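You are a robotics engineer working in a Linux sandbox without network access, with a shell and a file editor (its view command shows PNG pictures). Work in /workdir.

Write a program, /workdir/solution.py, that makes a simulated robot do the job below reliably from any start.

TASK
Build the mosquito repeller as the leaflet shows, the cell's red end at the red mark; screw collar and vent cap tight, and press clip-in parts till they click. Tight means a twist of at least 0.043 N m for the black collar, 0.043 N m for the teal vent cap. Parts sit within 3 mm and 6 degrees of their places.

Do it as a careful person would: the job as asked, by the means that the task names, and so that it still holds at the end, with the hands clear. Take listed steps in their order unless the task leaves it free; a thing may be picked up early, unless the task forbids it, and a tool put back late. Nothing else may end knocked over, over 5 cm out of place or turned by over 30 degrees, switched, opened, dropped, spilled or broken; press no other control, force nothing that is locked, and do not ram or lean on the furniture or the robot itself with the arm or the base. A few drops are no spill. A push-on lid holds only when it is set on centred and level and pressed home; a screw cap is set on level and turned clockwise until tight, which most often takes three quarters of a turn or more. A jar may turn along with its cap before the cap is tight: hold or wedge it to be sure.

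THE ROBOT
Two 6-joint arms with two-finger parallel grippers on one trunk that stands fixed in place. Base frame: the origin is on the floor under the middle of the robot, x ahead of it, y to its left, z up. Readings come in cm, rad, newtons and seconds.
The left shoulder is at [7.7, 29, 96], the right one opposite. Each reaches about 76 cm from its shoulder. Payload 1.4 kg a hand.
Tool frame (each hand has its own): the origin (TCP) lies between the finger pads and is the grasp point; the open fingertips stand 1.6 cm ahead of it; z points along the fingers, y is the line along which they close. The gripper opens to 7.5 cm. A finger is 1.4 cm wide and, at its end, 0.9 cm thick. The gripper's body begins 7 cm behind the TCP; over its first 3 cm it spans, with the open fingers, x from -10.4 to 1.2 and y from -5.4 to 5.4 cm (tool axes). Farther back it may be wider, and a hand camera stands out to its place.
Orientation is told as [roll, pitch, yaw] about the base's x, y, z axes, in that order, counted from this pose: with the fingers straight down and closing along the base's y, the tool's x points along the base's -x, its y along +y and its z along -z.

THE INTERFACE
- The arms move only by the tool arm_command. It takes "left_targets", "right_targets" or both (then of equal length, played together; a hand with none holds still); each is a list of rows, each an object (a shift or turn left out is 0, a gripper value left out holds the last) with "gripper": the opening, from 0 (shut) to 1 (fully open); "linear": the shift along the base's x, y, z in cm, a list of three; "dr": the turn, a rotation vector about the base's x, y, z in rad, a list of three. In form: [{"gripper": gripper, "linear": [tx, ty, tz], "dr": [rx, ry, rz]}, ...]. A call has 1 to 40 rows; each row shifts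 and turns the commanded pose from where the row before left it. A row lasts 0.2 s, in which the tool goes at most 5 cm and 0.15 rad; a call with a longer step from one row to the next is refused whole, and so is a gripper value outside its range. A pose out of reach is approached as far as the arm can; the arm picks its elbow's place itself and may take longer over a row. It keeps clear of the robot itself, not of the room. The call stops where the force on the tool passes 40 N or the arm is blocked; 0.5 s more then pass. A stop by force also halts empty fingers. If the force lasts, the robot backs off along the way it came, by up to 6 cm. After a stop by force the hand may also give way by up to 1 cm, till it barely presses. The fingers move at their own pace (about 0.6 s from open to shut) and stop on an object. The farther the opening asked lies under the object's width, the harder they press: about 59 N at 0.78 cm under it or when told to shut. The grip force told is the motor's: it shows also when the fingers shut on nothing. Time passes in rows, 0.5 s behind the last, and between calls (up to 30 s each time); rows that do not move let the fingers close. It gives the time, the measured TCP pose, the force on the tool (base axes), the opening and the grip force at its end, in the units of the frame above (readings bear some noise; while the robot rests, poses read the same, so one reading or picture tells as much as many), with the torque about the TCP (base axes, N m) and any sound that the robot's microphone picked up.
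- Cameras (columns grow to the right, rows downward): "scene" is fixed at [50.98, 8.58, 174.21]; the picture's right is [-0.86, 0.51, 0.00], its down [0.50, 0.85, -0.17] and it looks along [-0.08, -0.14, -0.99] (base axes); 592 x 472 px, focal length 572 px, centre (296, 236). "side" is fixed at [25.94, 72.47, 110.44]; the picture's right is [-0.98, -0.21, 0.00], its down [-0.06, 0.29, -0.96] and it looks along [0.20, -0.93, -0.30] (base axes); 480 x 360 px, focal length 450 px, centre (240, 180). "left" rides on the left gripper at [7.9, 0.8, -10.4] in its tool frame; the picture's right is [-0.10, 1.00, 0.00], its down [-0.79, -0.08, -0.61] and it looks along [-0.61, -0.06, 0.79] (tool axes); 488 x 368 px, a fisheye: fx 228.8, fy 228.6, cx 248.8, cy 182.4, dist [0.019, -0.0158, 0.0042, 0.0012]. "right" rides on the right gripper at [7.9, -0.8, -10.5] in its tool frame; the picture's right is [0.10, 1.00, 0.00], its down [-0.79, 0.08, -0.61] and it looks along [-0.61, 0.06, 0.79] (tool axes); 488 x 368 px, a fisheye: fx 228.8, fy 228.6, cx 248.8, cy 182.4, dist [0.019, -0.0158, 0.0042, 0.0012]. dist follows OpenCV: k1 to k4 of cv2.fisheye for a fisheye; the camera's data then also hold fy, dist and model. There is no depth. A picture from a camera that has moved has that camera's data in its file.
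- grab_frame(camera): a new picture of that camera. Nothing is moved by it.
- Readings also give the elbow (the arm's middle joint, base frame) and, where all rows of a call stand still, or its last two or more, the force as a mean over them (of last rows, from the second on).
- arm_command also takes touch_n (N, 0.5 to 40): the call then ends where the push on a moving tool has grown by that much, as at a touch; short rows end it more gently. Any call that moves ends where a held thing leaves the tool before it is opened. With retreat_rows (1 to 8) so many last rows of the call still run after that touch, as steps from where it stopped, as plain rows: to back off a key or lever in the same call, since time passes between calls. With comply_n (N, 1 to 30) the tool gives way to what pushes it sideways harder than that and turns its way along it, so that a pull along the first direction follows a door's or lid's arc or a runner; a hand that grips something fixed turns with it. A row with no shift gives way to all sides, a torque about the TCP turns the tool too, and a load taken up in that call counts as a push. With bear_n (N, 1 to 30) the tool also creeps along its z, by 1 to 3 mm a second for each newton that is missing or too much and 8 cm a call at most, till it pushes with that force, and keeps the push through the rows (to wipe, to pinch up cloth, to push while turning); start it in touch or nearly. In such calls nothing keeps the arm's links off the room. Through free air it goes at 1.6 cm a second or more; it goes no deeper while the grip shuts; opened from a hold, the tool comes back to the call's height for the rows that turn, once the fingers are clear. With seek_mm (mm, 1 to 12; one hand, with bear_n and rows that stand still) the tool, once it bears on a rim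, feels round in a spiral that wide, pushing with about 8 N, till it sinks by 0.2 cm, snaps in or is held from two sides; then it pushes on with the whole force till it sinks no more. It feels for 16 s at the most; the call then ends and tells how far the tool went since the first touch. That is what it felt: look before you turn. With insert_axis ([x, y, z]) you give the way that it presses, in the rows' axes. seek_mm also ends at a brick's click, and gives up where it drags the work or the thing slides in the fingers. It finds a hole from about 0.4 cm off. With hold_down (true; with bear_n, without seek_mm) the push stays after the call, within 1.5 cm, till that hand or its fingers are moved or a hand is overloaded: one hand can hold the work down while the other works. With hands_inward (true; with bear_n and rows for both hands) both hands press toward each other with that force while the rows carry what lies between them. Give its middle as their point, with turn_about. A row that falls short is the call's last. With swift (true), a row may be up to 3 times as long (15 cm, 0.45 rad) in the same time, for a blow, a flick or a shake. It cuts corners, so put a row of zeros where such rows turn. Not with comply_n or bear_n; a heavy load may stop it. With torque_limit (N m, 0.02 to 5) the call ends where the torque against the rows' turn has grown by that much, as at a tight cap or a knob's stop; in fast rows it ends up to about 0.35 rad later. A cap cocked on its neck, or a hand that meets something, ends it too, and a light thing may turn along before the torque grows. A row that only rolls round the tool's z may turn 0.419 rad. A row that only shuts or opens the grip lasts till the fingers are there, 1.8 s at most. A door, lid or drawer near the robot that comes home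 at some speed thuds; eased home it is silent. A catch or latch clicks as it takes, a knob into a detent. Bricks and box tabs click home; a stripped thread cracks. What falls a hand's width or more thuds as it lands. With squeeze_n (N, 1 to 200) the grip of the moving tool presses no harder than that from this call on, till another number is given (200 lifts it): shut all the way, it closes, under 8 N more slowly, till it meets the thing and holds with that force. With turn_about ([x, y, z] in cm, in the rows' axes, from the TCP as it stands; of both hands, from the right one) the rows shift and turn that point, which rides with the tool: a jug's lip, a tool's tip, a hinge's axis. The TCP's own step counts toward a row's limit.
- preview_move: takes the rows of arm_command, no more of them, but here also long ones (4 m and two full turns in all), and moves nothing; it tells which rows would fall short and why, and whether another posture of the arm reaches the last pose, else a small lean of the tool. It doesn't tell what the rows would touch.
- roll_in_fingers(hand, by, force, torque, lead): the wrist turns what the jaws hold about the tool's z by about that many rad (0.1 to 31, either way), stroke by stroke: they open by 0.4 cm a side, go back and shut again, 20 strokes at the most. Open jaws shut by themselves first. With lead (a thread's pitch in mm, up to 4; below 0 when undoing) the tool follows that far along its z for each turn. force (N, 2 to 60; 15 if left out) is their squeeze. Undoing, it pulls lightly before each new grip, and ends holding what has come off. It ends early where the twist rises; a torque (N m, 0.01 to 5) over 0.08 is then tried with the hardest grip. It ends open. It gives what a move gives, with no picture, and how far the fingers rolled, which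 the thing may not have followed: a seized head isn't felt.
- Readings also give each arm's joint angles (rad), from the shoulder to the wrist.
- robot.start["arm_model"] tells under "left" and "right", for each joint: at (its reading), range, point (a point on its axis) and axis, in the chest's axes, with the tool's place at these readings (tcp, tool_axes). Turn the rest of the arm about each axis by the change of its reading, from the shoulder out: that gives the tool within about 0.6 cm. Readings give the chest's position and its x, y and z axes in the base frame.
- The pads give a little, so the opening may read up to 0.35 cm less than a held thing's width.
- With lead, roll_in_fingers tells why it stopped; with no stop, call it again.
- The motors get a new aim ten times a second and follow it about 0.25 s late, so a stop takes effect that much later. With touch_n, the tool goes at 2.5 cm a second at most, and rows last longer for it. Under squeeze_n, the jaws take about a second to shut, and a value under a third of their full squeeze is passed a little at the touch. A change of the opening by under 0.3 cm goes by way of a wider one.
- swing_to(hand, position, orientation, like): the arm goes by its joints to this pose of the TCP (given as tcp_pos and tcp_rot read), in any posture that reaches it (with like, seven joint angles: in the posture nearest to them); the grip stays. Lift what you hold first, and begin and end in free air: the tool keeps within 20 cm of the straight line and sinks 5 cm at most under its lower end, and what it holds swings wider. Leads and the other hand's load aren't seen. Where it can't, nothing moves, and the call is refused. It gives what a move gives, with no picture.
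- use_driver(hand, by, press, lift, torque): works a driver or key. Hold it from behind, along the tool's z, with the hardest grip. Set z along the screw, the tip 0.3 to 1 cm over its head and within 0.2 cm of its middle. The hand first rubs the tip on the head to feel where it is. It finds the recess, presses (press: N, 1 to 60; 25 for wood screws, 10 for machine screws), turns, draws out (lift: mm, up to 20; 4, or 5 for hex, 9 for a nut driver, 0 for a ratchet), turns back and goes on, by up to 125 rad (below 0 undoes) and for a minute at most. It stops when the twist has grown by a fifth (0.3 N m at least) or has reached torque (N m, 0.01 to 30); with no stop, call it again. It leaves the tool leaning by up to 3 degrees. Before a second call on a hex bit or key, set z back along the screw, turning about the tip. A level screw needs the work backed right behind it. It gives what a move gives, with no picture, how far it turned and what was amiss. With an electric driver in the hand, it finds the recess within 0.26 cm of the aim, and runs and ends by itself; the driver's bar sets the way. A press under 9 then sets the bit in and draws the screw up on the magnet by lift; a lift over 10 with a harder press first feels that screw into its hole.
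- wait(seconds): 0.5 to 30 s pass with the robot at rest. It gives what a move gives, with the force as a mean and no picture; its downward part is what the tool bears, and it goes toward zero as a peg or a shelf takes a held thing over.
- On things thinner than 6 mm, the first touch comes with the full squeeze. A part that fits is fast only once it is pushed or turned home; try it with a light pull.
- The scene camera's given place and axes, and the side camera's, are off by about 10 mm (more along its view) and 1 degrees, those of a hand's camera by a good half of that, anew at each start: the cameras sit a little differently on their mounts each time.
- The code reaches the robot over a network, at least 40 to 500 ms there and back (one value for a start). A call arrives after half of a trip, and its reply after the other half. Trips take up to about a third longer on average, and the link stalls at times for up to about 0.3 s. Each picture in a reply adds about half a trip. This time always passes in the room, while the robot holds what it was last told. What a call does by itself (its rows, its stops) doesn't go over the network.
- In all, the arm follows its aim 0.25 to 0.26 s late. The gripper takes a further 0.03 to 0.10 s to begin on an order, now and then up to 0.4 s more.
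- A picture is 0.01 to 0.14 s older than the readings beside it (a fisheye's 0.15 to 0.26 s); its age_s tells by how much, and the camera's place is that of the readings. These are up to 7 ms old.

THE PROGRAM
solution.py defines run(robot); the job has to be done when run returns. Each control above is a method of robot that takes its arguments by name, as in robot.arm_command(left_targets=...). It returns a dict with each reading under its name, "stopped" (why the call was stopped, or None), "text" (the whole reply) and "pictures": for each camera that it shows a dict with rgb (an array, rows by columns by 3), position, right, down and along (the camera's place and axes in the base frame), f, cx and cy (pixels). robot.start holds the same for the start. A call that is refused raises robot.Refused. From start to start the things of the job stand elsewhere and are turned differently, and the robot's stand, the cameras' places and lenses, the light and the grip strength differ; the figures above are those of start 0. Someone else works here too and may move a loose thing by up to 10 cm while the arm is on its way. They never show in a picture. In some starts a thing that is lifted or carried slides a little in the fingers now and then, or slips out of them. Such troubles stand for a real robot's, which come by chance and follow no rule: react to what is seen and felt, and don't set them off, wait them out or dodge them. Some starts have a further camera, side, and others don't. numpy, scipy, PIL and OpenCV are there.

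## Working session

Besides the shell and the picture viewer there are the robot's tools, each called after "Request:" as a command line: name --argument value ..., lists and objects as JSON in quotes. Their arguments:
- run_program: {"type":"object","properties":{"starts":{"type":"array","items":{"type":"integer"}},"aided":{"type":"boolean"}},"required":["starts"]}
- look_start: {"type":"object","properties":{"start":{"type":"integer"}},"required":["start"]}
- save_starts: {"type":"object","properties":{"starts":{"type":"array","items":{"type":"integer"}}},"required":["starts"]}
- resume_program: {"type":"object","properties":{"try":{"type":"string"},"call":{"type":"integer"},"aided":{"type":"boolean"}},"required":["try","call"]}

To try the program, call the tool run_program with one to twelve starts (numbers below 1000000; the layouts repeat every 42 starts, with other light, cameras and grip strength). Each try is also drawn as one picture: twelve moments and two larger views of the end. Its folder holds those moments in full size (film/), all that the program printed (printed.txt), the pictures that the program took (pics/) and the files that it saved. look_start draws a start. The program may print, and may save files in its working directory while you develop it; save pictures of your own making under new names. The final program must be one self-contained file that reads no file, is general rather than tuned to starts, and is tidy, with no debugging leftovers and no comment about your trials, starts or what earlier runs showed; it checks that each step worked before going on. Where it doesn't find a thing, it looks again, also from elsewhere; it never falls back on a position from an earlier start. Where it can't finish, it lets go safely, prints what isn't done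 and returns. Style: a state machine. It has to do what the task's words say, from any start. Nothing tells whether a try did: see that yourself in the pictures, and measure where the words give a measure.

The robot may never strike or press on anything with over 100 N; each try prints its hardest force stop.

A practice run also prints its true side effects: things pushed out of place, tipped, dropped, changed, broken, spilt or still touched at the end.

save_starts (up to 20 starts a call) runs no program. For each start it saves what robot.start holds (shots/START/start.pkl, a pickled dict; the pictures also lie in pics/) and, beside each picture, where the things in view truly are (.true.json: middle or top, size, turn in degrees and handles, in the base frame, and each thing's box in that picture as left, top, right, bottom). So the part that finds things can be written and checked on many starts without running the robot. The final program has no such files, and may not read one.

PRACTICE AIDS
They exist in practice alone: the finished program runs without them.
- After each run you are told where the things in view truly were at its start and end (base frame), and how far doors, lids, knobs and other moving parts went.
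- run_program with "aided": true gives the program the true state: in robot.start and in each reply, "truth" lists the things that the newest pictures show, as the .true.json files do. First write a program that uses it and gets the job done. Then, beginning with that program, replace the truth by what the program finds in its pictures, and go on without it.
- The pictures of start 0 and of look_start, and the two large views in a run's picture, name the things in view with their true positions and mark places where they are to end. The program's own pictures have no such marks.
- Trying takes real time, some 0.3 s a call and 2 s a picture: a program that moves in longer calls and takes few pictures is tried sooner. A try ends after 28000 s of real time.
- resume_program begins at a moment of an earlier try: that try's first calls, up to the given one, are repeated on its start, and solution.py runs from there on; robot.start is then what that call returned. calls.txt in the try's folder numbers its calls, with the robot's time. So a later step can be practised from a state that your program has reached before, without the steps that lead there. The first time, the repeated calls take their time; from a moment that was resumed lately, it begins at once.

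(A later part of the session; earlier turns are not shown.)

Request:
run_program --starts '[43,78,45,51,67,103,125,89,86,162,135,145]' --aided true

```text
start 43: the program ran to its end; ended at 600 s after 280 calls; force stops 0; side effects: none; picture: runs/026_start43/film.png
truly, at the start (base frame, cm): weighted heater foot middle [34.1, 18.2, 76.6], turned 111.0 degrees; green heater cell middle [44.8, -23.5, 77.1], turned -90.0 degrees; amber refill middle [27.5, 4.6, 77.7], turned -18.0 degrees; beige wick middle [46.0, -17.0, 79.4], turned -90.0 degrees; teal cell cover middle [37.3, -33.5, 75.9], turned 108.0 degrees; white wick holder middle [48.9, 10.0, 75.7], turned -8.0 degrees; black collar middle [30.5, -13.5, 77.5], turned 90.0 degrees; white heater shell middle [46.8, -9.7, 80.1], turned -165.0 degrees; brown heating ring middle [38.8, -10.7, 77.1], turned -90.0 degrees; teal vent cap middle [37.2, -0.6, 77.6], turned -147.0 degrees; orange button cap middle [43.1, 5.8, 75.8], turned 127.0 degrees; green lamp lens middle [46.5, -30.8, 75.8], turned 176.0 degrees; grey parts pad middle [38.8, -12.5, 75.7], turned -90.0 degrees; mosquito repeller leaflet middle [61.5, -3.0, 88.3], turned -90.0 degrees
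truly, at the end (base frame, cm): weighted heater foot middle [34.1, 18.2, 76.6], turned 111.0 degrees; green heater cell middle [33.3, 20.2, 77.4], turned 112.0 degrees; amber refill middle [27.5, 4.6, 77.7], turned -18.0 degrees; beige wick middle [46.0, -17.0, 79.4], turned -90.0 degrees; teal cell cover middle [33.3, 20.3, 77.9], turned -69.0 degrees; white wick holder middle [48.9, 10.0, 75.7], turned -8.0 degrees; black collar middle [30.5, -13.5, 77.5], turned 90.0 degrees; white heater shell middle [46.8, -9.7, 80.1], turned -165.0 degrees; brown heating ring middle [38.8, -10.7, 77.1], turned -90.0 degrees; teal vent cap middle [37.1, -0.5, 77.6], turned -146.0 degrees; orange button cap middle [33.8, 24.3, 77.6], turned 130.0 degrees; green lamp lens middle [30.1, 22.9, 77.6], turned -114.0 degrees; grey parts pad middle [38.8, -12.5, 75.7], turned -90.0 degrees

start 78: the program ran to its end; ended at 546 s after 262 calls; force stops 0; side effects: none; picture: runs/026_start78/film.png
truly, at the start (base frame, cm): weighted heater foot middle [34.4, 18.7, 76.6], turned 85.0 degrees; green heater cell middle [39.8, -23.5, 77.1], turned -90.0 degrees; amber refill middle [41.0, -10.7, 79.1], turned -90.0 degrees; beige wick middle [41.0, -17.0, 79.4], turned -90.0 degrees; teal cell cover middle [28.3, -23.5, 76.8], turned -90.0 degrees; white wick holder middle [29.7, 5.3, 75.7], turned -21.0 degrees; black collar middle [28.7, -18.1, 77.5], turned 62.0 degrees; white heater shell middle [41.0, -2.7, 80.1], turned -90.0 degrees; brown heating ring middle [33.8, -10.7, 77.1], turned -90.0 degrees; teal vent cap middle [26.6, -8.3, 77.6], turned -64.0 degrees; orange button cap middle [34.1, 7.3, 75.8], turned -165.0 degrees; green lamp lens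 middle [34.3, -30.2, 75.8], turned -73.0 degrees; grey parts pad middle [33.8, -12.5, 75.7], turned -90.0 degrees; mosquito repeller leaflet middle [56.5, -3.0, 88.3], turned -90.0 degrees
truly, at the end (base frame, cm): weighted heater foot middle [34.4, 18.7, 76.6], turned 85.0 degrees; green heater cell middle [34.6, 20.8, 77.4], turned 85.0 degrees; amber refill middle [41.0, -10.7, 79.1], turned -90.0 degrees; beige wick middle [41.0, -17.0, 79.4], turned -90.0 degrees; teal cell cover middle [34.6, 20.9, 77.9], turned 86.0 degrees; white wick holder middle [29.7, 5.3, 75.7], turned -21.0 degrees; black collar middle [28.7, -18.1, 77.5], turned 62.0 degrees; white heater shell middle [41.0, -2.7, 80.1], turned -90.0 degrees; brown heating ring middle [33.8, -10.7, 77.1], turned -90.0 degrees; teal vent cap middle [26.6, -8.3, 77.6], turned -64.0 degrees; orange button cap middle [36.9, 24.3, 77.6], turned -169.0 degrees; green lamp lens middle [32.9, 24.6, 77.6], turned -173.0 degrees; grey parts pad middle [33.8, -12.5, 75.7], turned -90.0 degrees

start 45: the program ran to its end; ended at 817 s after 342 calls; force stops 0; side effects: none; picture: runs/026_start45/film.png
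truly, at the start (base frame, cm): weighted heater foot middle [56.0, 18.1, 76.6], turned -162.0 degrees; green heater cell middle [59.8, -23.5, 77.1], turned -90.0 degrees; amber refill middle [59.1, -9.8, 79.1], turned -167.0 degrees; beige wick middle [61.0, -17.0, 79.4], turned -90.0 degrees; teal cell cover middle [56.3, -35.1, 75.9], turned 133.0 degrees; white wick holder middle [44.1, 10.9, 75.7], turned 30.0 degrees; black collar middle [50.6, -18.9, 77.5], turned 158.0 degrees; white heater shell middle [60.4, 1.7, 80.1], turned -141.0 degrees; brown heating ring middle [53.8, -10.7, 77.1], turned -90.0 degrees; teal vent cap middle [50.8, 4.8, 76.2], turned -25.0 degrees; orange button cap middle [46.3, -10.7, 76.6], turned -90.0 degrees; green lamp lens middle [40.6, -23.6, 75.6], turned -90.0 degrees; grey parts pad middle [53.8, -12.5, 75.7], turned -90.0 degrees
truly, at the end (base frame, cm): weighted heater foot middle [56.0, 18.1, 76.6], turned -162.0 degrees; green heater cell middle [54.0, 17.4, 77.4], turned -162.0 degrees; amber refill middle [59.1, -9.8, 79.1], turned -167.0 degrees; beige wick middle [61.0, -17.0, 79.4], turned -90.0 degrees; teal cell cover middle [53.9, 17.4, 77.9], turned -162.0 degrees; white wick holder middle [44.1, 10.9, 75.7], turned 30.0 degrees; black collar middle [50.6, -18.9, 77.5], turned 158.0 degrees; white heater shell middle [60.4, 1.7, 80.1], turned -141.0 degrees; brown heating ring middle [53.8, -10.7, 77.1], turned -90.0 degrees; teal vent cap middle [50.8, 4.8, 76.2], turned -25.0 degrees; orange button cap middle [49.9, 18.2, 77.6], turned -80.0 degrees; green lamp lens middle [51.1, 14.4, 77.6], turned -178.0 degrees

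start 51: the program ran to its end; ended at 745 s after 370 calls; force stops 0; side effects: none; picture: runs/026_start51/film.png
truly, at the start (base frame, cm): weighted heater foot middle [37.1, 27.6, 76.6], turned 157.0 degrees; green heater cell middle [49.8, -13.5, 77.1], turned -90.0 degrees; amber refill middle [49.7, 26.9, 77.7], turned -17.0 degrees; beige wick middle [51.0, -7.0, 79.4], turned -90.0 degrees; teal cell cover middle [38.3, -13.5, 76.8], turned -90.0 degrees; white wick holder middle [52.5, 18.7, 75.7], turned 158.0 degrees; black collar middle [36.1, -20.7, 76.1], turned 172.0 degrees; white heater shell middle [49.6, 3.7, 80.1], turned -156.0 degrees; brown heating ring middle [35.0, 13.4, 76.3], turned -149.0 degrees; teal vent cap middle [42.9, 13.3, 77.1], turned -30.0 degrees; orange button cap middle [49.1, 15.3, 75.8], turned -21.0 degrees; green lamp lens middle [39.2, -24.7, 75.8], turned 120.0 degrees; grey parts pad middle [43.8, -2.5, 75.7], turned -90.0 degrees; mosquito repeller leaflet middle [66.5, 7.0, 88.3], turned -90.0 degrees
truly, at the end (base frame, cm): weighted heater foot middle [37.1, 27.6, 76.6], turned 157.0 degrees; green heater cell middle [35.1, 28.4, 77.4], turned 157.0 degrees; amber refill middle [49.7, 26.9, 77.7], turned -17.0 degrees; beige wick middle [51.0, -7.0, 79.4], turned -90.0 degrees; teal cell cover middle [35.1, 28.5, 77.9], turned -23.0 degrees; white wick holder middle [52.5, 18.7, 75.7], turned 158.0 degrees; black collar middle [36.1, -20.7, 76.1], turned 172.0 degrees; white heater shell middle [49.6, 3.7, 80.1], turned -156.0 degrees; brown heating ring middle [35.0, 13.4, 76.3], turned -149.0 degrees; teal vent cap middle [42.9, 13.3, 77.1], turned -30.0 degrees; orange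 button cap middle [32.5, 31.7, 77.6], turned -20.0 degrees; green lamp lens middle [31.0, 28.0, 77.6], turned -36.0 degrees

start 67: the program ran to its end; ended at 1144 s after 488 calls; force stops 0; side effects: mh cell is still touched; picture: runs/026_start67/film.png
truly, at the start (base frame, cm): weighted heater foot middle [51.9, 21.4, 76.6], turned -98.0 degrees; green heater cell middle [54.8, -18.5, 77.1], turned -90.0 degrees; amber refill middle [41.7, -0.3, 79.1], turned -91.0 degrees; beige wick middle [56.0, -12.0, 79.4], turned -90.0 degrees; teal cell cover middle [43.8, -30.6, 75.9], turned 69.0 degrees; white wick holder middle [37.9, 17.4, 75.7], turned 77.0 degrees; black collar middle [51.5, -10.3, 77.5], turned 158.0 degrees; white heater shell middle [59.4, 12.2, 78.7], turned -180.0 degrees; brown heating ring middle [46.9, 8.7, 76.1], turned -62.0 degrees; teal vent cap middle [52.3, -0.5, 77.6], turned 161.0 degrees; orange button cap middle [41.6, 17.6, 75.8], turned -105.0 degrees; green lamp lens middle [37.1, -16.9, 76.5], turned -134.0 degrees; grey parts pad middle [48.8, -7.5, 75.7], turned -90.0 degrees; mosquito repeller leaflet middle [71.5, 2.0, 88.3], turned -90.0 degrees
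truly, at the end (base frame, cm): weighted heater foot middle [51.9, 21.4, 76.6], turned -98.0 degrees; green heater cell middle [49.0, -14.1, 78.8], turned 20.0 degrees; amber refill middle [42.7, -0.7, 79.1], turned -93.0 degrees; beige wick middle [56.8, -13.3, 79.4], turned -102.0 degrees; teal cell cover middle [43.8, -30.6, 75.9], turned 69.0 degrees; white wick holder middle [37.9, 17.4, 75.7], turned 77.0 degrees; black collar middle [52.4, -10.6, 77.5], turned 155.0 degrees; white heater shell middle [60.2, 24.6, 77.8], turned -101.0 degrees; brown heating ring middle [46.9, 8.7, 76.1], turned -62.0 degrees; teal vent cap middle [53.3, -1.3, 77.6], turned 158.0 degrees; orange button cap middle [41.6, 17.6, 75.8], turned -105.0 degrees; green lamp lens middle [35.1, -16.9, 75.7], turned -90.0 degrees; grey parts pad middle [49.5, -8.2, 75.7], turned -93.0 degrees; mosquito repeller leaflet middle [72.2, 1.8, 88.3], turned -92.0 degrees

start 103: the program ran to its end; ended at 940 s after 472 calls; force stops 0; side effects: none; picture: runs/026_start103/film.png
truly, at the start (base frame, cm): weighted heater foot middle [33.3, 14.6, 76.6], turned -133.0 degrees; green heater cell middle [39.8, -23.5, 77.1], turned -90.0 degrees; amber refill middle [39.1, -11.0, 79.1], turned 135.0 degrees; beige wick middle [41.0, -17.0, 79.4], turned -90.0 degrees; teal cell cover middle [26.7, -32.2, 75.9], turned -96.0 degrees; white wick holder middle [26.3, -2.7, 76.5], turned -90.0 degrees; black collar middle [33.9, -26.5, 77.5], turned -93.0 degrees; white heater shell middle [41.0, -2.7, 80.1], turned -90.0 degrees; brown heating ring middle [20.4, -9.8, 76.4], turned -93.0 degrees; teal vent cap middle [32.2, -8.6, 77.6], turned 92.0 degrees; orange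 button cap middle [26.3, -10.7, 76.6], turned -90.0 degrees; green lamp lens middle [36.2, -35.1, 75.8], turned 160.0 degrees; grey parts pad middle [33.8, -12.5, 75.7], turned -90.0 degrees; mosquito repeller leaflet middle [56.5, -3.0, 88.3], turned -90.0 degrees
truly, at the end (base frame, cm): weighted heater foot middle [33.3, 14.6, 76.6], turned -133.0 degrees; green heater cell middle [39.8, -23.5, 77.1], turned -90.0 degrees; amber refill middle [35.7, 17.3, 79.7], turned -133.0 degrees; beige wick middle [35.7, 17.3, 81.7], turned -52.0 degrees; teal cell cover middle [26.7, -32.2, 75.9], turned -96.0 degrees; white wick holder middle [35.7, 17.3, 82.5], turned -8.0 degrees; black collar middle [35.7, 17.3, 82.4], turned 162.0 degrees; white heater shell middle [41.0, -2.7, 80.1], turned -91.0 degrees; brown heating ring middle [20.4, -9.8, 76.4], turned -93.0 degrees; teal vent cap middle [32.2, -8.6, 77.6], turned 92.0 degrees; orange button cap middle [26.3, -10.7, 76.6], turned -90.0 degrees; green lamp lens middle [36.2, -35.1, 75.8], turned 160.0 degrees; grey parts pad middle [33.8, -12.5, 75.7], turned -90.0 degrees

start 125: the program ran to its end; ended at 610 s after 295 calls; force stops 0; side effects: none; picture: runs/026_start125/film.png
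truly, at the start (base frame, cm): weighted heater foot middle [32.9, 20.3, 76.6], turned 91.0 degrees; green heater cell middle [44.8, -18.5, 77.1], turned -90.0 degrees; amber refill middle [37.7, 3.8, 79.1], turned -67.0 degrees; beige wick middle [46.0, -12.0, 79.4], turned -90.0 degrees; teal cell cover middle [33.3, -18.5, 76.8], turned -90.0 degrees; white wick holder middle [33.4, 9.4, 75.7], turned -75.0 degrees; black collar middle [43.4, -27.3, 76.1], turned 93.0 degrees; white heater shell middle [44.7, 3.5, 80.1], turned -179.0 degrees; brown heating ring middle [44.7, 17.2, 76.1], turned -135.0 degrees; teal vent cap middle [45.6, 10.8, 76.2], turned -90.0 degrees; orange button cap middle [31.3, -5.7, 76.6], turned -90.0 degrees; green lamp lens middle [39.0, -30.3, 75.8], turned -2.0 degrees; grey parts pad middle [38.8, -7.5, 75.7], turned -90.0 degrees; mosquito repeller leaflet middle [61.5, 2.0, 88.3], turned -90.0 degrees
truly, at the end (base frame, cm): weighted heater foot middle [32.9, 20.3, 76.6], turned 91.0 degrees; green heater cell middle [44.8, -18.5, 77.1], turned -90.0 degrees; amber refill middle [33.0, 16.7, 79.7], turned -89.0 degrees; beige wick middle [33.0, 16.7, 81.6], turned -35.0 degrees; teal cell cover middle [33.3, -18.5, 76.8], turned -90.0 degrees; white wick holder middle [33.0, 16.7, 82.5], turned 29.0 degrees; black collar middle [33.0, 16.7, 82.4], turned -116.0 degrees; white heater shell middle [44.7, 3.5, 80.1], turned -179.0 degrees; brown heating ring middle [44.7, 17.2, 76.1], turned -135.0 degrees; teal vent cap middle [45.6, 10.8, 76.2], turned -90.0 degrees; orange button cap middle [31.3, -5.7, 76.6], turned -90.0 degrees; green lamp lens middle [39.0, -30.3, 75.8], turned -2.0 degrees; grey parts pad middle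 [38.8, -7.5, 75.7], turned -90.0 degrees

start 89: the program ran to its end; ended at 187 s after 74 calls; force stops 0; side effects: none; picture: runs/026_start89/film.png
truly, at the start (base frame, cm): weighted heater foot middle [41.3, 23.0, 76.6], turned -173.0 degrees; green heater cell middle [49.8, -18.5, 77.1], turned -90.0 degrees; amber refill middle [44.7, 13.3, 76.5], turned -1.0 degrees; beige wick middle [51.0, -12.0, 79.4], turned -90.0 degrees; teal cell cover middle [32.4, -20.5, 76.1], turned 17.0 degrees; white wick holder middle [36.3, 2.3, 76.5], turned -90.0 degrees; black collar middle [52.4, -25.0, 76.3], turned -178.0 degrees; white heater shell middle [52.1, 10.2, 78.7], turned -167.0 degrees; brown heating ring middle [43.8, -5.7, 77.1], turned -90.0 degrees; teal vent cap middle [33.2, -5.1, 77.6], turned -121.0 degrees; orange button cap middle [36.6, 10.8, 75.8], turned -87.0 degrees; green lamp lens middle [37.5, -27.7, 75.8], turned -171.0 degrees; grey parts pad middle [43.8, -7.5, 75.7], turned -90.0 degrees; mosquito repeller leaflet middle [66.5, 2.0, 88.3], turned -90.0 degrees
truly, at the end (base frame, cm): weighted heater foot middle [41.3, 23.0, 76.6], turned -173.0 degrees; green heater cell middle [49.8, -18.5, 77.1], turned -90.0 degrees; amber refill middle [44.7, 13.3, 76.5], turned -1.0 degrees; beige wick middle [51.0, -12.0, 79.4], turned -90.0 degrees; teal cell cover middle [32.4, -20.5, 76.1], turned 17.0 degrees; white wick holder middle [36.3, 2.3, 76.5], turned -90.0 degrees; black collar middle [52.4, -25.0, 76.3], turned -178.0 degrees; white heater shell middle [52.1, 10.2, 78.7], turned -167.0 degrees; brown heating ring middle [43.8, -5.7, 77.1], turned -90.0 degrees; teal vent cap middle [33.2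, -5.1, 77.6], turned -121.0 degrees; orange button cap middle [36.6, 10.8, 75.8], turned -87.0 degrees; green lamp lens middle [37.5, -27.7, 75.8], turned -171.0 degrees; grey parts pad middle [43.8, -7.5, 75.7], turned -90.0 degrees; mosquito repeller leaflet middle [66.5, 2.0, 88.3], turned -90.0 degrees; big white box middle [88.6, 8.7, 81.2], turned -91.0 degrees

start 86: the program ran to its end; ended at 804 s after 376 calls; force stops 0; side effects: none; picture: runs/026_start86/film.png
truly, at the start (base frame, cm): weighted heater foot middle [41.9, 23.5, 76.6], turned -66.0 degrees; green heater cell middle [44.8, -18.5, 77.1], turned -90.0 degrees; amber refill middle [46.0, -5.7, 79.1], turned -90.0 degrees; beige wick middle [46.0, -12.0, 79.4], turned -90.0 degrees; teal cell cover middle [33.3, -18.5, 76.8], turned -90.0 degrees; white wick holder middle [26.1, 0.1, 75.8], turned 94.0 degrees; black collar middle [32.8, -25.1, 76.1], turned 96.0 degrees; white heater shell middle [46.8, 1.4, 80.1], turned -124.0 degrees; brown heating ring middle [30.4, 23.9, 76.1], turned -168.0 degrees; teal vent cap middle [35.0, 8.4, 77.1], turned 0.0 degrees; orange button cap middle [30.1, 18.6, 75.8], turned 86.0 degrees; green lamp lens middle [38.2, -28.5, 75.8], turned 55.0 degrees; grey parts pad middle [38.8, -7.5, 75.7], turned -90.0 degrees; mosquito repeller leaflet middle [61.5, 2.0, 88.3], turned -90.0 degrees
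truly, at the end (base frame, cm): weighted heater foot middle [41.9, 23.5, 76.6], turned -66.0 degrees; green heater cell middle [44.8, -18.5, 77.1], turned -90.0 degrees; amber refill middle [40.4, 26.9, 79.7], turned -66.0 degrees; beige wick middle [40.5, 26.8, 81.7], turned -56.0 degrees; teal cell cover middle [33.3, -18.5, 76.8], turned -90.0 degrees; white wick holder middle [40.4, 26.9, 82.5], turned 85.0 degrees; black collar middle [40.4, 26.9, 82.4], turned 179.0 degrees; white heater shell middle [46.8, 1.4, 80.1], turned -124.0 degrees; brown heating ring middle [30.4, 23.9, 76.1], turned -168.0 degrees; teal vent cap middle [35.0, 8.5, 77.1], turned 0.0 degrees; orange button cap middle [30.1, 18.6, 75.8], turned 86.0 degrees; green lamp lens middle [38.2, -28.5, 75.8], turned 55.0 degrees; grey parts pad middle [38.8, -7.5, 75.7], turned -90.0 degrees

start 162: the program ran to its end; ended at 1044 s after 496 calls; force stops 0; side effects: none; picture: runs/026_start162/film.png
truly, at the start (base frame, cm): weighted heater foot middle [34.4, 18.7, 76.6], turned 85.0 degrees; green heater cell middle [39.8, -23.5, 77.1], turned -90.0 degrees; amber refill middle [41.0, -10.7, 79.1], turned -90.0 degrees; beige wick middle [41.0, -17.0, 79.4], turned -90.0 degrees; teal cell cover middle [28.3, -23.5, 76.8], turned -90.0 degrees; white wick holder middle [29.7, 5.3, 75.7], turned -21.0 degrees; black collar middle [28.7, -18.1, 77.5], turned 62.0 degrees; white heater shell middle [41.0, -2.7, 80.1], turned -90.0 degrees; brown heating ring middle [33.8, -10.7, 77.1], turned -90.0 degrees; teal vent cap middle [26.6, -8.3, 77.6], turned -64.0 degrees; orange button cap middle [34.1, 7.3, 75.8], turned -165.0 degrees; green lamp lens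 middle [34.3, -30.2, 75.8], turned -73.0 degrees; grey parts pad middle [33.8, -12.5, 75.7], turned -90.0 degrees; mosquito repeller leaflet middle [56.5, -3.0, 88.3], turned -90.0 degrees
truly, at the end (base frame, cm): weighted heater foot middle [34.4, 18.7, 76.6], turned 85.0 degrees; green heater cell middle [39.8, -23.5, 77.1], turned -90.0 degrees; amber refill middle [34.1, 15.0, 79.7], turned -95.0 degrees; beige wick middle [41.0, -17.0, 79.4], turned -90.0 degrees; teal cell cover middle [28.3, -23.5, 76.8], turned -90.0 degrees; white wick holder middle [29.7, 5.3, 75.7], turned -21.0 degrees; black collar middle [28.7, -18.1, 77.5], turned 62.0 degrees; white heater shell middle [34.1, 15.1, 81.1], turned -95.0 degrees; brown heating ring middle [36.3, -1.7, 77.8], turned -44.0 degrees; teal vent cap middle [26.6, -8.3, 77.6], turned -64.0 degrees; orange button cap middle [34.1, 7.3, 75.8], turned -165.0 degrees; green lamp lens middle [34.3, -30.2, 75.8], turned -73.0 degrees; grey parts pad middle [33.8, -12.5, 75.7], turned -90.0 degrees; mosquito repeller leaflet middle [56.5, -3.0, 88.3], turned -90.0 degrees; black comb middle [77.6, 4.8, 75.5], turned -95.0 degrees; big white box middle [78.6, 3.7, 81.2], turned -91.0 degrees

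start 135: the program ran to its end; ended at 1012 s after 471 calls; force stops 0; side effects: none; picture: runs/026_start135/film.png
truly, at the start (base frame, cm): weighted heater foot middle [37.1, 27.6, 76.6], turned 157.0 degrees; green heater cell middle [49.8, -13.5, 77.1], turned -90.0 degrees; amber refill middle [49.7, 26.9, 77.7], turned -17.0 degrees; beige wick middle [51.0, -7.0, 79.4], turned -90.0 degrees; teal cell cover middle [38.3, -13.5, 76.8], turned -90.0 degrees; white wick holder middle [52.5, 18.7, 75.7], turned 158.0 degrees; black collar middle [36.1, -20.7, 76.1], turned 172.0 degrees; white heater shell middle [49.6, 3.7, 80.1], turned -156.0 degrees; brown heating ring middle [35.0, 13.4, 76.3], turned -149.0 degrees; teal vent cap middle [42.9, 13.3, 77.1], turned -30.0 degrees; orange button cap middle [49.1, 15.3, 75.8], turned -21.0 degrees; green lamp lens middle [39.2, -24.7, 75.8], turned 120.0 degrees; grey parts pad middle [43.8, -2.5, 75.7], turned -90.0 degrees; mosquito repeller leaflet middle [66.5, 7.0, 88.3], turned -90.0 degrees
truly, at the end (base frame, cm): weighted heater foot middle [37.1, 27.7, 76.6], turned 155.0 degrees; green heater cell middle [49.8, -13.5, 77.1], turned -90.0 degrees; amber refill middle [40.2, 25.9, 79.9], turned 155.0 degrees; beige wick middle [51.0, -7.0, 79.4], turned -90.0 degrees; teal cell cover middle [38.3, -13.5, 76.8], turned -90.0 degrees; white wick holder middle [52.5, 18.7, 75.7], turned 158.0 degrees; black collar middle [36.1, -20.7, 76.1], turned 172.0 degrees; white heater shell middle [39.9, 25.2, 81.5], turned -24.0 degrees; brown heating ring middle [39.7, 24.6, 85.2], turned -26.0 degrees; teal vent cap middle [39.6, 24.5, 85.7], turned 165.0 degrees; orange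 button cap middle [49.1, 15.3, 75.8], turned -21.0 degrees; green lamp lens middle [39.2, -24.7, 75.8], turned 120.0 degrees

start 145: the program ran to its end; ended at 969 s after 395 calls; force stops 0; side effects: none; picture: runs/026_start145/film.png
truly, at the start (base frame, cm): weighted heater foot middle [33.3, 14.6, 76.6], turned -133.0 degrees; green heater cell middle [39.8, -23.5, 77.1], turned -90.0 degrees; amber refill middle [39.1, -11.0, 79.1], turned 135.0 degrees; beige wick middle [41.0, -17.0, 79.4], turned -90.0 degrees; teal cell cover middle [26.7, -32.2, 75.9], turned -96.0 degrees; white wick holder middle [26.3, -2.7, 76.5], turned -90.0 degrees; black collar middle [33.9, -26.5, 77.5], turned -93.0 degrees; white heater shell middle [41.0, -2.7, 80.1], turned -90.0 degrees; brown heating ring middle [20.4, -9.8, 76.4], turned -93.0 degrees; teal vent cap middle [32.2, -8.6, 77.6], turned 92.0 degrees; orange button cap middle [26.3, -10.7, 76.6], turned -90.0 degrees; green lamp lens middle [36.2, -35.1, 75.8], turned 160.0 degrees; grey parts pad middle [33.8, -12.5, 75.7], turned -90.0 degrees; mosquito repeller leaflet middle [56.5, -3.0, 88.3], turned -90.0 degrees
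truly, at the end (base frame, cm): weighted heater foot middle [32.2, 15.7, 76.6], turned -161.0 degrees; green heater cell middle [39.8, -23.5, 77.1], turned -90.0 degrees; amber refill middle [35.6, 16.9, 79.7], turned -160.0 degrees; beige wick middle [41.0, -17.0, 79.4], turned -90.0 degrees; teal cell cover middle [26.7, -32.2, 75.9], turned -96.0 degrees; white wick holder middle [26.3, -2.7, 76.5], turned -90.0 degrees; black collar middle [33.9, -26.5, 77.5], turned -93.0 degrees; white heater shell middle [35.6, 16.9, 81.1], turned 20.0 degrees; brown heating ring middle [20.1, -6.8, 76.4], turned -89.0 degrees; teal vent cap middle [35.6, 16.9, 85.4], turned -172.0 degrees; orange button cap middle [26.3, -10.7, 76.6], turned -90.0 degrees; green lamp lens middle [36.2, -35.1, 75.8], turned 160.0 degrees; grey parts pad middle [33.8, -12.5, 75.7], turned -90.0 degrees
```

```bash
cd /workdir; for s in 43 78 45 51; do echo == $s; cut -c1-130 runs/026_start$s/log.txt | sed 's/ r[0-9.]*\/\([0-9.]*\) err/ r\1/'; done
```

```text
== 43
SURVEY #0
PICK #33 cell right stop tilt=0 5.36
PICK #58 cell left final tilt=0 1.85
CAUGHT #83 [0.4 1.5 8.6] r1.0 [-0.3 0.6 -0.3] t90 2.23 0.22 z2.1-4.5 t90 y0
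RELEASE #95 [0.3 0.6 3.0] r1.0 [0.1 -0.0 0.1] t90 2.28 0.09 z1.6-3.9 t90 y1
  seen cell 1 0.87 rise 0.12 2.15 0.03 z1.3-3.5 t90 y1
PICK #107 cover right stop tilt=0 4.99
PICK #132 cover left final tilt=0 1.62
   !!  heard: snap
RELEASE #155 [0.3 1.3 1.2] r1.3 [1.6 0.2 0.5] t1 2.25 -0.01 z1.9-3.9 t1 y-180
PICK #165 lens right stop tilt=10 4.96
PICK #190 lens left final tilt=0 1.14
PRESS #219 [1.6 1.1 4.8] r0.9 [0.4 -0.3 -1.2] t1 5.95 2.11 z2.3-4.0 t1 y138
RELEASE #226 [-3.5 -0.3 -2.3] r0.4 [-1.9 -0.5 -3.4] t1 5.69 1.99 z1.7-3.7 t13 y135
PRESS_HOME #229
   !!  heard: snap
PICK #245 button left final tilt=0 1.14
PRESS #273 [0.5 0.1 4.3] r1.1 [0.1 0.0 -0.4] t1 5.90 -1.94 z2.3-3.9 t1 y19
   !!  heard: snap
RELEASE #276 [-0.8 -0.5 -0.8] r1.1 [-0.2 0.9 -0.4] t1 5.80 -1.91 z1.8-3.4 t1 y19
FINISH #279
== 78
SURVEY #0
PICK #33 cell right stop tilt=0 5.03
PICK #58 cell left final tilt=0 1.63
CAUGHT #80 [-0.3 1.1 7.4] r1.0 [0.5 1.1 -0.5] t91 2.10 0.08 z2.1-4.4 t90 y1
CAUGHT #89 [0.1 0.9 7.4] r0.9 [1.3 0.5 -0.4] t90 2.21 -0.01 z2.0-4.3 t90 y0
RELEASE #99 [0.2 1.1 2.5] r1.0 [1.6 0.6 -0.4] t90 2.21 -0.01 z1.5-3.8 t90 y0
  seen cell 1 0.79 rise 0.21 2.11 -0.02 z1.3-3.5 t90 y0
PICK #111 cover right stop tilt=0 5.24
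PICK #134 cover left final tilt=0 1.62
   !!  heard: snap
RELEASE #161 [0.0 1.0 0.3] r1.3 [1.3 0.4 -0.4] t0 2.21 -0.01 z1.9-3.9 t1 y1
PICK #171 lens right stop tilt=0 4.66
PICK #197 lens left final tilt=0 1.14
   !!  heard: snap
RELEASE #221 [0.1 1.0 -1.0] r1.0 [-0.2 1.4 -0.7] t1 5.75 2.01 z1.8-3.4 t1 y102
PICK #230 button left final tilt=0 1.14
PRESS #254 [-0.9 1.4 4.9] r1.2 [-0.5 1.0 -0.5] t1 5.69 -1.91 z2.4-4.0 t1 y111
   !!  heard: snap
RELEASE #258 [0.3 0.7 -3.7] r1.2 [-0.7 1.3 -3.1] t0 5.80 -2.00 z1.8-3.4 t1 y107
FINISH #261
== 45
SURVEY #0
PICK #33 cell right stop tilt=20 7.13
PICK #61 cell left final tilt=0 3.13
CAUGHT #87 [-4.5 2.2 10.5] r0.9 [0.9 -1.2 -0.4] t90 1.67 0.30 z2.3-4.7 t91 y-3
CAUGHT #96 [-5.3 3.7 7.3] r0.8 [-0.3 -1.4 -1.6] t89 1.58 0.33 z2.2-4.5 t90 y-1
RELEASE #114 [1.4 0.6 2.6] r1.0 [0.3 -0.4 -2.3] t90 2.34 0.08 z1.6-4.1 t92 y-6
  seen cell 1 0.96 rise 0.30 2.12 0.05 z1.1-3.7 t90 y0
  seen cell 2 0.91 rise 0.10 2.12 0.05 z1.1-3.7 t90 y0
PICK #144 cover right stop tilt=10 4.94
PICK #172 cover left final tilt=10 1.44
   !!  heard: snap
RELEASE #199 [0.2 -0.5 1.0] r1.0 [0.7 -0.4 0.3] t1 2.21 0.02 z1.9-3.9 t1 y0
PICK #215 lens right stop tilt=26 6.91
PICK #240 lens left final tilt=0 1.65
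PRESS #269 [-0.5 -0.4 3.7] r0.8 [-0.5 0.1 -1.0] t1 5.77 1.91 z2.3-3.9 t1 y-16
   !!  heard: snap
RELEASE #271 [0.2 0.2 -1.6] r0.8 [-0.7 -0.4 -1.3] t1 5.80 2.00 z1.8-3.4 t1 y-16
PICK #281 button right stop tilt=0 5.04
PICK #305 button left final tilt=0 1.13
PRESS #336 [-0.4 0.1 1.8] r1.3 [0.7 0.4 -1.1] t2 5.77 -1.98 z2.1-3.7 t1 y82
   !!  heard: snap
RELEASE #338 [-0.8 0.1 -1.3] r1.3 [0.3 0.4 -1.2] t2 5.77 -1.98 z1.8-3.4 t1 y82
FINISH #341
== 51
SURVEY #0
  search foot 0.63 [0.7 3.4 0.1] tilt 0/0 yaw 157/157.0
  search refill 0.50 [0.4 1.8 0.1] tilt 0/0 yaw 161/-17.0
PICK #33 cell right stop tilt=11 5.44
PICK #61 cell left final tilt=0 1.86
CAUGHT #95 [1.4 0.9 6.5] r0.9 [0.5 0.2 -1.6] t91 2.38 0.03 z1.8-4.5 t89 y0
RELEASE #110 [0.7 0.2 2.7] r0.9 [-0.8 0.7 -0.4] t90 2.25 0.08 z1.3-4.1 t92 y2
  seen cell 1 0.87 rise 0.42 2.15 0.05 z1.1-3.7 t90 y0
  seen cell 2 0.90 rise 0.11 2.15 0.05 z1.1-3.7 t90 y0
PICK #128 cover left final tilt=20 5.14
PRESS #160 [0.1 0.3 1.1] r1.2 [0.4 -0.3 -0.7] t0 2.28 -0.01 z1.9-4.0 t1 y-180
   !!  heard: snap
RELEASE #162 [-0.2 0.3 0.1] r1.2 [0.7 0.4 -0.8] t0 2.19 -0.05 z1.9-3.8 t0 y-180
PICK #172 lens right stop tilt=0 4.64
PICK #196 lens left final tilt=0 1.13
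PRESS #221 [3.6 0.3 3.8] r0.8 [-0.3 0.4 -2.4] t3 6.18 2.08 z2.3-4.0 t3 y162
RELEASE #228 [-2.1 -1.3 -2.2] r0.7 [-0.9 0.6 -6.3] t1 5.68 1.98 z2.0-4.0 t15 y166
PRESS_HOME #231
   !!  heard: snap
PICK #258 button left free tilt=0 0.40
PUT_ASIDE #270
PICK #286 button left stop tilt=30 16.41
PICK #316 button right stop tilt=26 6.06
PICK #341 button left final tilt=0 1.13
PRESS #363 [1.4 0.6 4.7] r1.1 [0.2 0.4 -1.3] t3 5.93 -1.94 z2.3-4.0 t2 y-177
   !!  heard: snap
RELEASE #366 [-0.2 -0.2 -1.8] r1.1 [0.4 0.5 -1.8] t3 5.74 -2.02 z1.8-3.5 t2 y-177
FINISH #369
```

```bash
cd /workdir && cat > dev/lg.sh <<'EOF'
#!/bin/bash
# lg.sh RUNNO starts...
r=$1; shift
for s in "$@"; do echo == $s; sed 's/ r[-0-9.]*\/\([-0-9.]*\) err/ r\1/' /workdir/runs/${r}_start$s/log.txt | grep -v '^SURVEY\|^FINISH' | sed -z 's/\n   !!  heard: / +/g' | cut -c1-170; done
EOF
chmod +x dev/lg.sh; dev/lg.sh 026 103 125 89 86
```

```text
== 103
  search ring 0.58 [-4.1 0.5 -0.1] tilt 90/90 yaw -13/-93.0
PICK #33 refill left final tilt=20 3.43
CAUGHT #68 [-0.5 -0.1 9.7] r0.9 [-0.4 -0.5 -1.4] t1 -3.61 -0.09 z3.0-8.5 t1 y1
CAUGHT #73 [0.3 -0.2 10.7] r0.7 [0.6 -0.6 -0.4] t1 -3.61 -0.09 z3.0-8.5 t1 y0
CAUGHT #81 [1.7 -0.2 10.1] r0.8 [1.1 -0.6 -1.0] t2 -3.61 -0.09 z3.0-8.5 t1 y0
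CAUGHT #94 [-0.3 -0.1 10.8] r0.8 [1.3 -0.6 -0.3] t1 -3.75 -0.08 z3.0-8.6 t3 y0
CAUGHT #99 [0.2 0.6 10.8] r0.8 [1.6 0.1 -0.2] t1 -3.75 0.06 z3.0-8.6 t3 y1
CAUGHT #105 [-0.3 0.1 10.9] r0.8 [1.9 -0.3 -0.2] t1 -3.82 -0.01 z3.0-8.6 t4 y1
CAUGHT #111 [0.9 -0.1 10.5] r0.8 [1.8 0.2 -0.6] t1 -3.68 -0.01 z2.9-8.6 t4 y1
CAUGHT #120 [0.1 0.2 10.7] r0.7 [2.5 -0.2 -0.3] t1 -3.82 -0.01 z2.9-8.6 t5 y1
CAUGHT #125 [0.2 -0.1 11.0] r0.7 [2.6 0.0 -0.1] t1 -3.82 -0.01 z2.9-8.6 t5 y1
CAUGHT #131 [0.0 0.0 11.1] r0.7 [2.5 -0.3 0.0] t1 -3.82 -0.01 z2.9-8.7 t5 y0
CAUGHT #140 [0.5 0.0 11.1] r0.7 [2.8 -0.1 0.1] t1 -3.82 -0.01 z2.9-8.6 t5 y1
CAUGHT #149 [-0.3 -0.0 11.2] r0.6 [3.5 -0.1 0.2] t1 -3.96 -0.00 z2.9-8.7 t5 y1
CAUGHT #154 [0.5 0.5 11.3] r0.6 [3.4 -0.0 0.2] t1 -3.89 0.07 z2.9-8.7 t5 y0
CAUGHT #162 [-0.1 0.2 11.3] r0.6 [3.6 -0.5 0.3] t1 -3.96 -0.00 z2.9-8.7 t5 y0
CAUGHT #171 [0.0 -0.3 11.0] r0.6 [3.3 -0.2 -0.0] t0 -3.89 -0.08 z2.9-8.6 t5 y1
the refill does not find its way in
RECOVER #171
PUT_ASIDE #173
PICK #189 refill left final tilt=20 3.46
CAUGHT #218 [0.2 -0.7 10.1] r0.8 [-0.9 -0.3 -0.9] t1 -3.47 -0.09 z3.1-8.6 t1 y1
RELEASE #232 [0.6 -0.2 -0.3] r0.8 [-0.0 0.2 -1.3] t1 -3.54 -0.02 z2.0-7.5 t2 y1
  seen refill 1 0.89 rise 0.07 -3.61 -0.09 z2.0-7.4 t0 y1
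PICK #244 holder left final tilt=0 1.39
PRESS #267 [0.3 -0.8 1.4] r0.9 [-0.4 -0.1 -0.8] t1 -3.54 -0.16 z6.9-8.4 t1 y124 +snap
RELEASE #269 [-0.1 0.1 -0.4] r0.9 [-0.2 0.5 -0.6] t1 -3.54 -0.02 z6.8-8.2 t1 y124
PICK #279 collar right stop tilt=0 3.63
PICK #305 collar left final tilt=0 0.31
SCREW #340 [0.2 -0.0 7.4] r0.9 [0.6 -0.7 1.0] t1 -3.68 -0.01 z6.9-9.2 t1 y-66
  twists 0.9:0.10 1.0:0.09 1.3:0.08 1.2:0.05 1.3:0.07 1.3:0.05 1.2:0.07 1.3:0.07 1.3:0.07 1.2:STOP 0.2:STOP 0.1:STOP
RELEASE #380 [0.1 1.8 0.4] r0.9 [-1.2 0.9 -0.0] t1 -3.54 -0.02 z6.3-8.5 t0 y-65
  seen collar 1 0.86 rise 0.06 -3.61 -0.09 z6.3-8.5 t0 y-65
PICK #392 wick left final tilt=30 7.41
CAUGHT #418 [10.0 6.8 61.4] r1.0 [-1.5 -0.9 -1.2] t3 -2.82 0.38 z8.6-17.1 t3 y81
CAUGHT #430 [0.7 0.6 59.7] r1.0 [-3.4 -0.9 -1.9] t0 -3.48 -0.37 z8.5-17.0 t0 y82
CAUGHT #436 [0.5 1.1 59.8] r1.0 [-2.8 -0.4 -1.7] t0 -3.48 -0.23 z8.5-17.0 t0 y81
CAUGHT #445 [0.4 0.2 59.6] r1.0 [-2.3 -0.0 -1.9] t0 -3.48 -0.23 z8.5-17.0 t0 y81
CAUGHT #450 [-0.1 0.8 56.9] r1.0 [-2.3 -0.3 -1.6] t0 -3.54 -0.16 z8.2-16.7 t1 y81
CAUGHT #456 [0.9 0.2 57.6] r1.0 [-0.0 -0.4 -1.0] t0 -3.54 -0.02 z8.2-16.7 t1 y81
RELEASE #466 [0.7 -2.1 0.4] r0.7 [-0.1 -0.6 -0.2] t0 -3.55 -0.30 z2.4-10.9 t0 y81
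  seen wick 1 0.86 rise -0.06 -3.61 -0.09 z2.4-10.9 t1 y81
== 125
PICK #32 refill left final tilt=0 0.87
no longer in its place: refill
RECOVER #35
PICK #49 refill left final tilt=0 0.31
RELEASE #74 [0.2 0.6 -0.6] r0.6 [0.5 0.2 -0.8] t0 -3.60 0.06 z2.0-7.4 t0 y-180
  seen refill 1 0.73 rise -0.06 -3.60 -0.04 z2.0-7.4 t0 y-179
  seen refill 2 1.00 rise 0.04 -3.60 -0.04 z2.0-7.4 t0 y-179
PICK #91 holder left final tilt=0 1.39 +snap
RELEASE #111 [0.6 0.8 0.4] r1.1 [0.7 0.7 0.3] t0 -3.60 0.06 z6.8-8.3 t2 y-62
PICK #121 collar right stop tilt=0 3.63
PICK #145 collar left final tilt=0 0.31
SCREW #183 [0.8 0.7 6.5] r1.0 [0.1 0.0 0.1] t1 -3.50 0.06 z6.9-9.2 t1 y154
  twists 0.8:0.07 0.9:0.02 1.2:0.03 1.2:0.02 1.3:0.10 1.3:0.05 1.2:0.04 1.3:0.09 1.3:0.07 1.2:0.15 1.3:0.13 0.1:STOP 0.5:STOP 0.1:STOP
RELEASE #236 [1.3 -0.9 -1.0] r1.0 [-2.3 0.8 -1.3] t1 -3.70 -0.04 z6.3-8.6 t1 y154
  seen collar 1 1.03 rise 0.14 -3.70 0.06 z6.3-8.5 t0 y154
PICK #249 wick right final tilt=20 4.72
CAUGHT #274 [2.7 -1.0 59.3] r0.8 [-1.6 -0.8 -2.4] t0 -3.40 -0.24 z8.5-17.0 t1 y-128
RELEASE #288 [2.7 -0.8 3.1] r0.6 [-0.6 -0.5 -1.7] t1 -3.40 -0.14 z2.8-11.3 t0 y-128
  seen wick 1 0.89 rise 0.15 -3.60 -0.04 z2.4-10.9 t0 y-126
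== 89
  search cover 1.15 [-0.2 -0.4 0.2] tilt 26/35 yaw 17/17.0
  search refill 0.37 [0.0 0.7 -0.0] tilt 90/90 yaw -173/-1.0
PICK #45 refill left stop tilt=20 6.78
there is no free way for the left hand
RECOVER #58
PUT_ASIDE #60
there is no free way for the left hand
RECOVER #60
PUT_ASIDE #62
there is no free way for the left hand
RECOVER #62
PUT_ASIDE #64
there is no free way for the left hand
RECOVER #64
PUT_ASIDE #66
there is no free way for the left hand
RECOVER #66
PUT_ASIDE #68
there is no free way for the left hand
RECOVER #68
PUT_ASIDE #70
there is no free way for the left hand
RECOVER #70
PUT_ASIDE #72
there is no free way for the left hand
SKIP refill
there is no free way for the left hand
== 86
  search foot 1.04 [1.5 2.8 0.4] tilt 0/0 yaw -66/-66.0
PICK #33 refill left final tilt=20 4.13
CAUGHT #67 [-0.3 -1.1 10.3] r0.9 [-0.3 -0.8 -0.7] t1 -3.62 -0.03 z3.1-8.5 t0 y-1
CAUGHT #72 [0.3 0.4 11.9] r0.9 [1.1 -0.9 -0.1] t1 -3.45 0.11 z3.2-8.6 t1 y-1
CAUGHT #77 [-0.7 -0.6 11.0] r0.8 [0.3 -0.3 0.1] t1 -3.62 -0.03 z3.1-8.5 t1 y-1
CAUGHT #84 [1.0 -0.7 12.3] r0.9 [1.4 -0.3 0.3] t0 -3.31 -0.06 z3.2-8.6 t0 y-1
CAUGHT #90 [-0.9 -0.3 10.5] r0.8 [0.3 -1.3 -0.5] t1 -3.58 0.06 z3.0-8.5 t1 y-1
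CAUGHT #95 [-0.6 -0.3 11.3] r0.8 [1.0 -0.8 0.4] t1 -3.49 0.02 z3.1-8.5 t0 y-1
CAUGHT #100 [0.7 -0.5 12.1] r0.9 [0.8 -0.6 0.2] t0 -3.40 -0.02 z3.2-8.6 t0 y-1
RELEASE #111 [-1.4 -0.6 -0.3] r0.8 [0.7 -0.5 -0.2] t0 -3.62 -0.03 z2.0-7.4 t0 y-1
  seen refill 1 0.92 rise -0.12 -3.62 -0.03 z2.0-7.4 t0 y-1
PICK #123 holder right stop tilt=14 13.18
PICK #165 holder right stop tilt=30 7.87
PICK #194 holder left final tilt=0 1.39
PRESS #218 [-0.1 -0.0 1.1] r1.1 [-0.2 -0.6 -0.1] t1 -3.62 -0.03 z6.9-8.4 t3 y150 +snap
RELEASE #220 [-0.6 -0.6 -0.2] r1.1 [-0.9 -0.8 -0.4] t0 -3.62 -0.03 z6.8-8.3 t2 y150
PICK #230 collar right stop tilt=0 3.63
PICK #253 collar left final tilt=0 0.31
SCREW #287 [-0.3 -0.7 12.8] r0.9 [0.4 -0.4 1.4] t1 -3.58 0.06 z7.4-9.7 t0 y-98
  twists 1.0:0.05 1.1:0.05 1.3:0.06 1.2:0.03 1.3:0.06 1.3:0.06 1.2:0.03 1.3:0.04 1.3:0.04 1.2:0.17 0.2:STOP 0.1:STOP
RELEASE #326 [-0.8 -1.6 4.3] r0.9 [-1.2 0.6 3.9] t1 -3.62 -0.03 z6.3-8.6 t1 y-114
  seen collar 1 1.00 rise 0.11 -3.68 0.10 z6.3-8.5 t0 y-115
PICK #338 wick left final tilt=30 7.58
RELEASE #370 [0.4 0.7 0.4] r0.6 [0.7 -0.4 -0.3] t1 -3.62 -0.03 z2.4-10.9 t1 y10
  seen wick 1 0.88 rise -0.04 -3.58 0.06 z2.4-10.9 t1 y10
```

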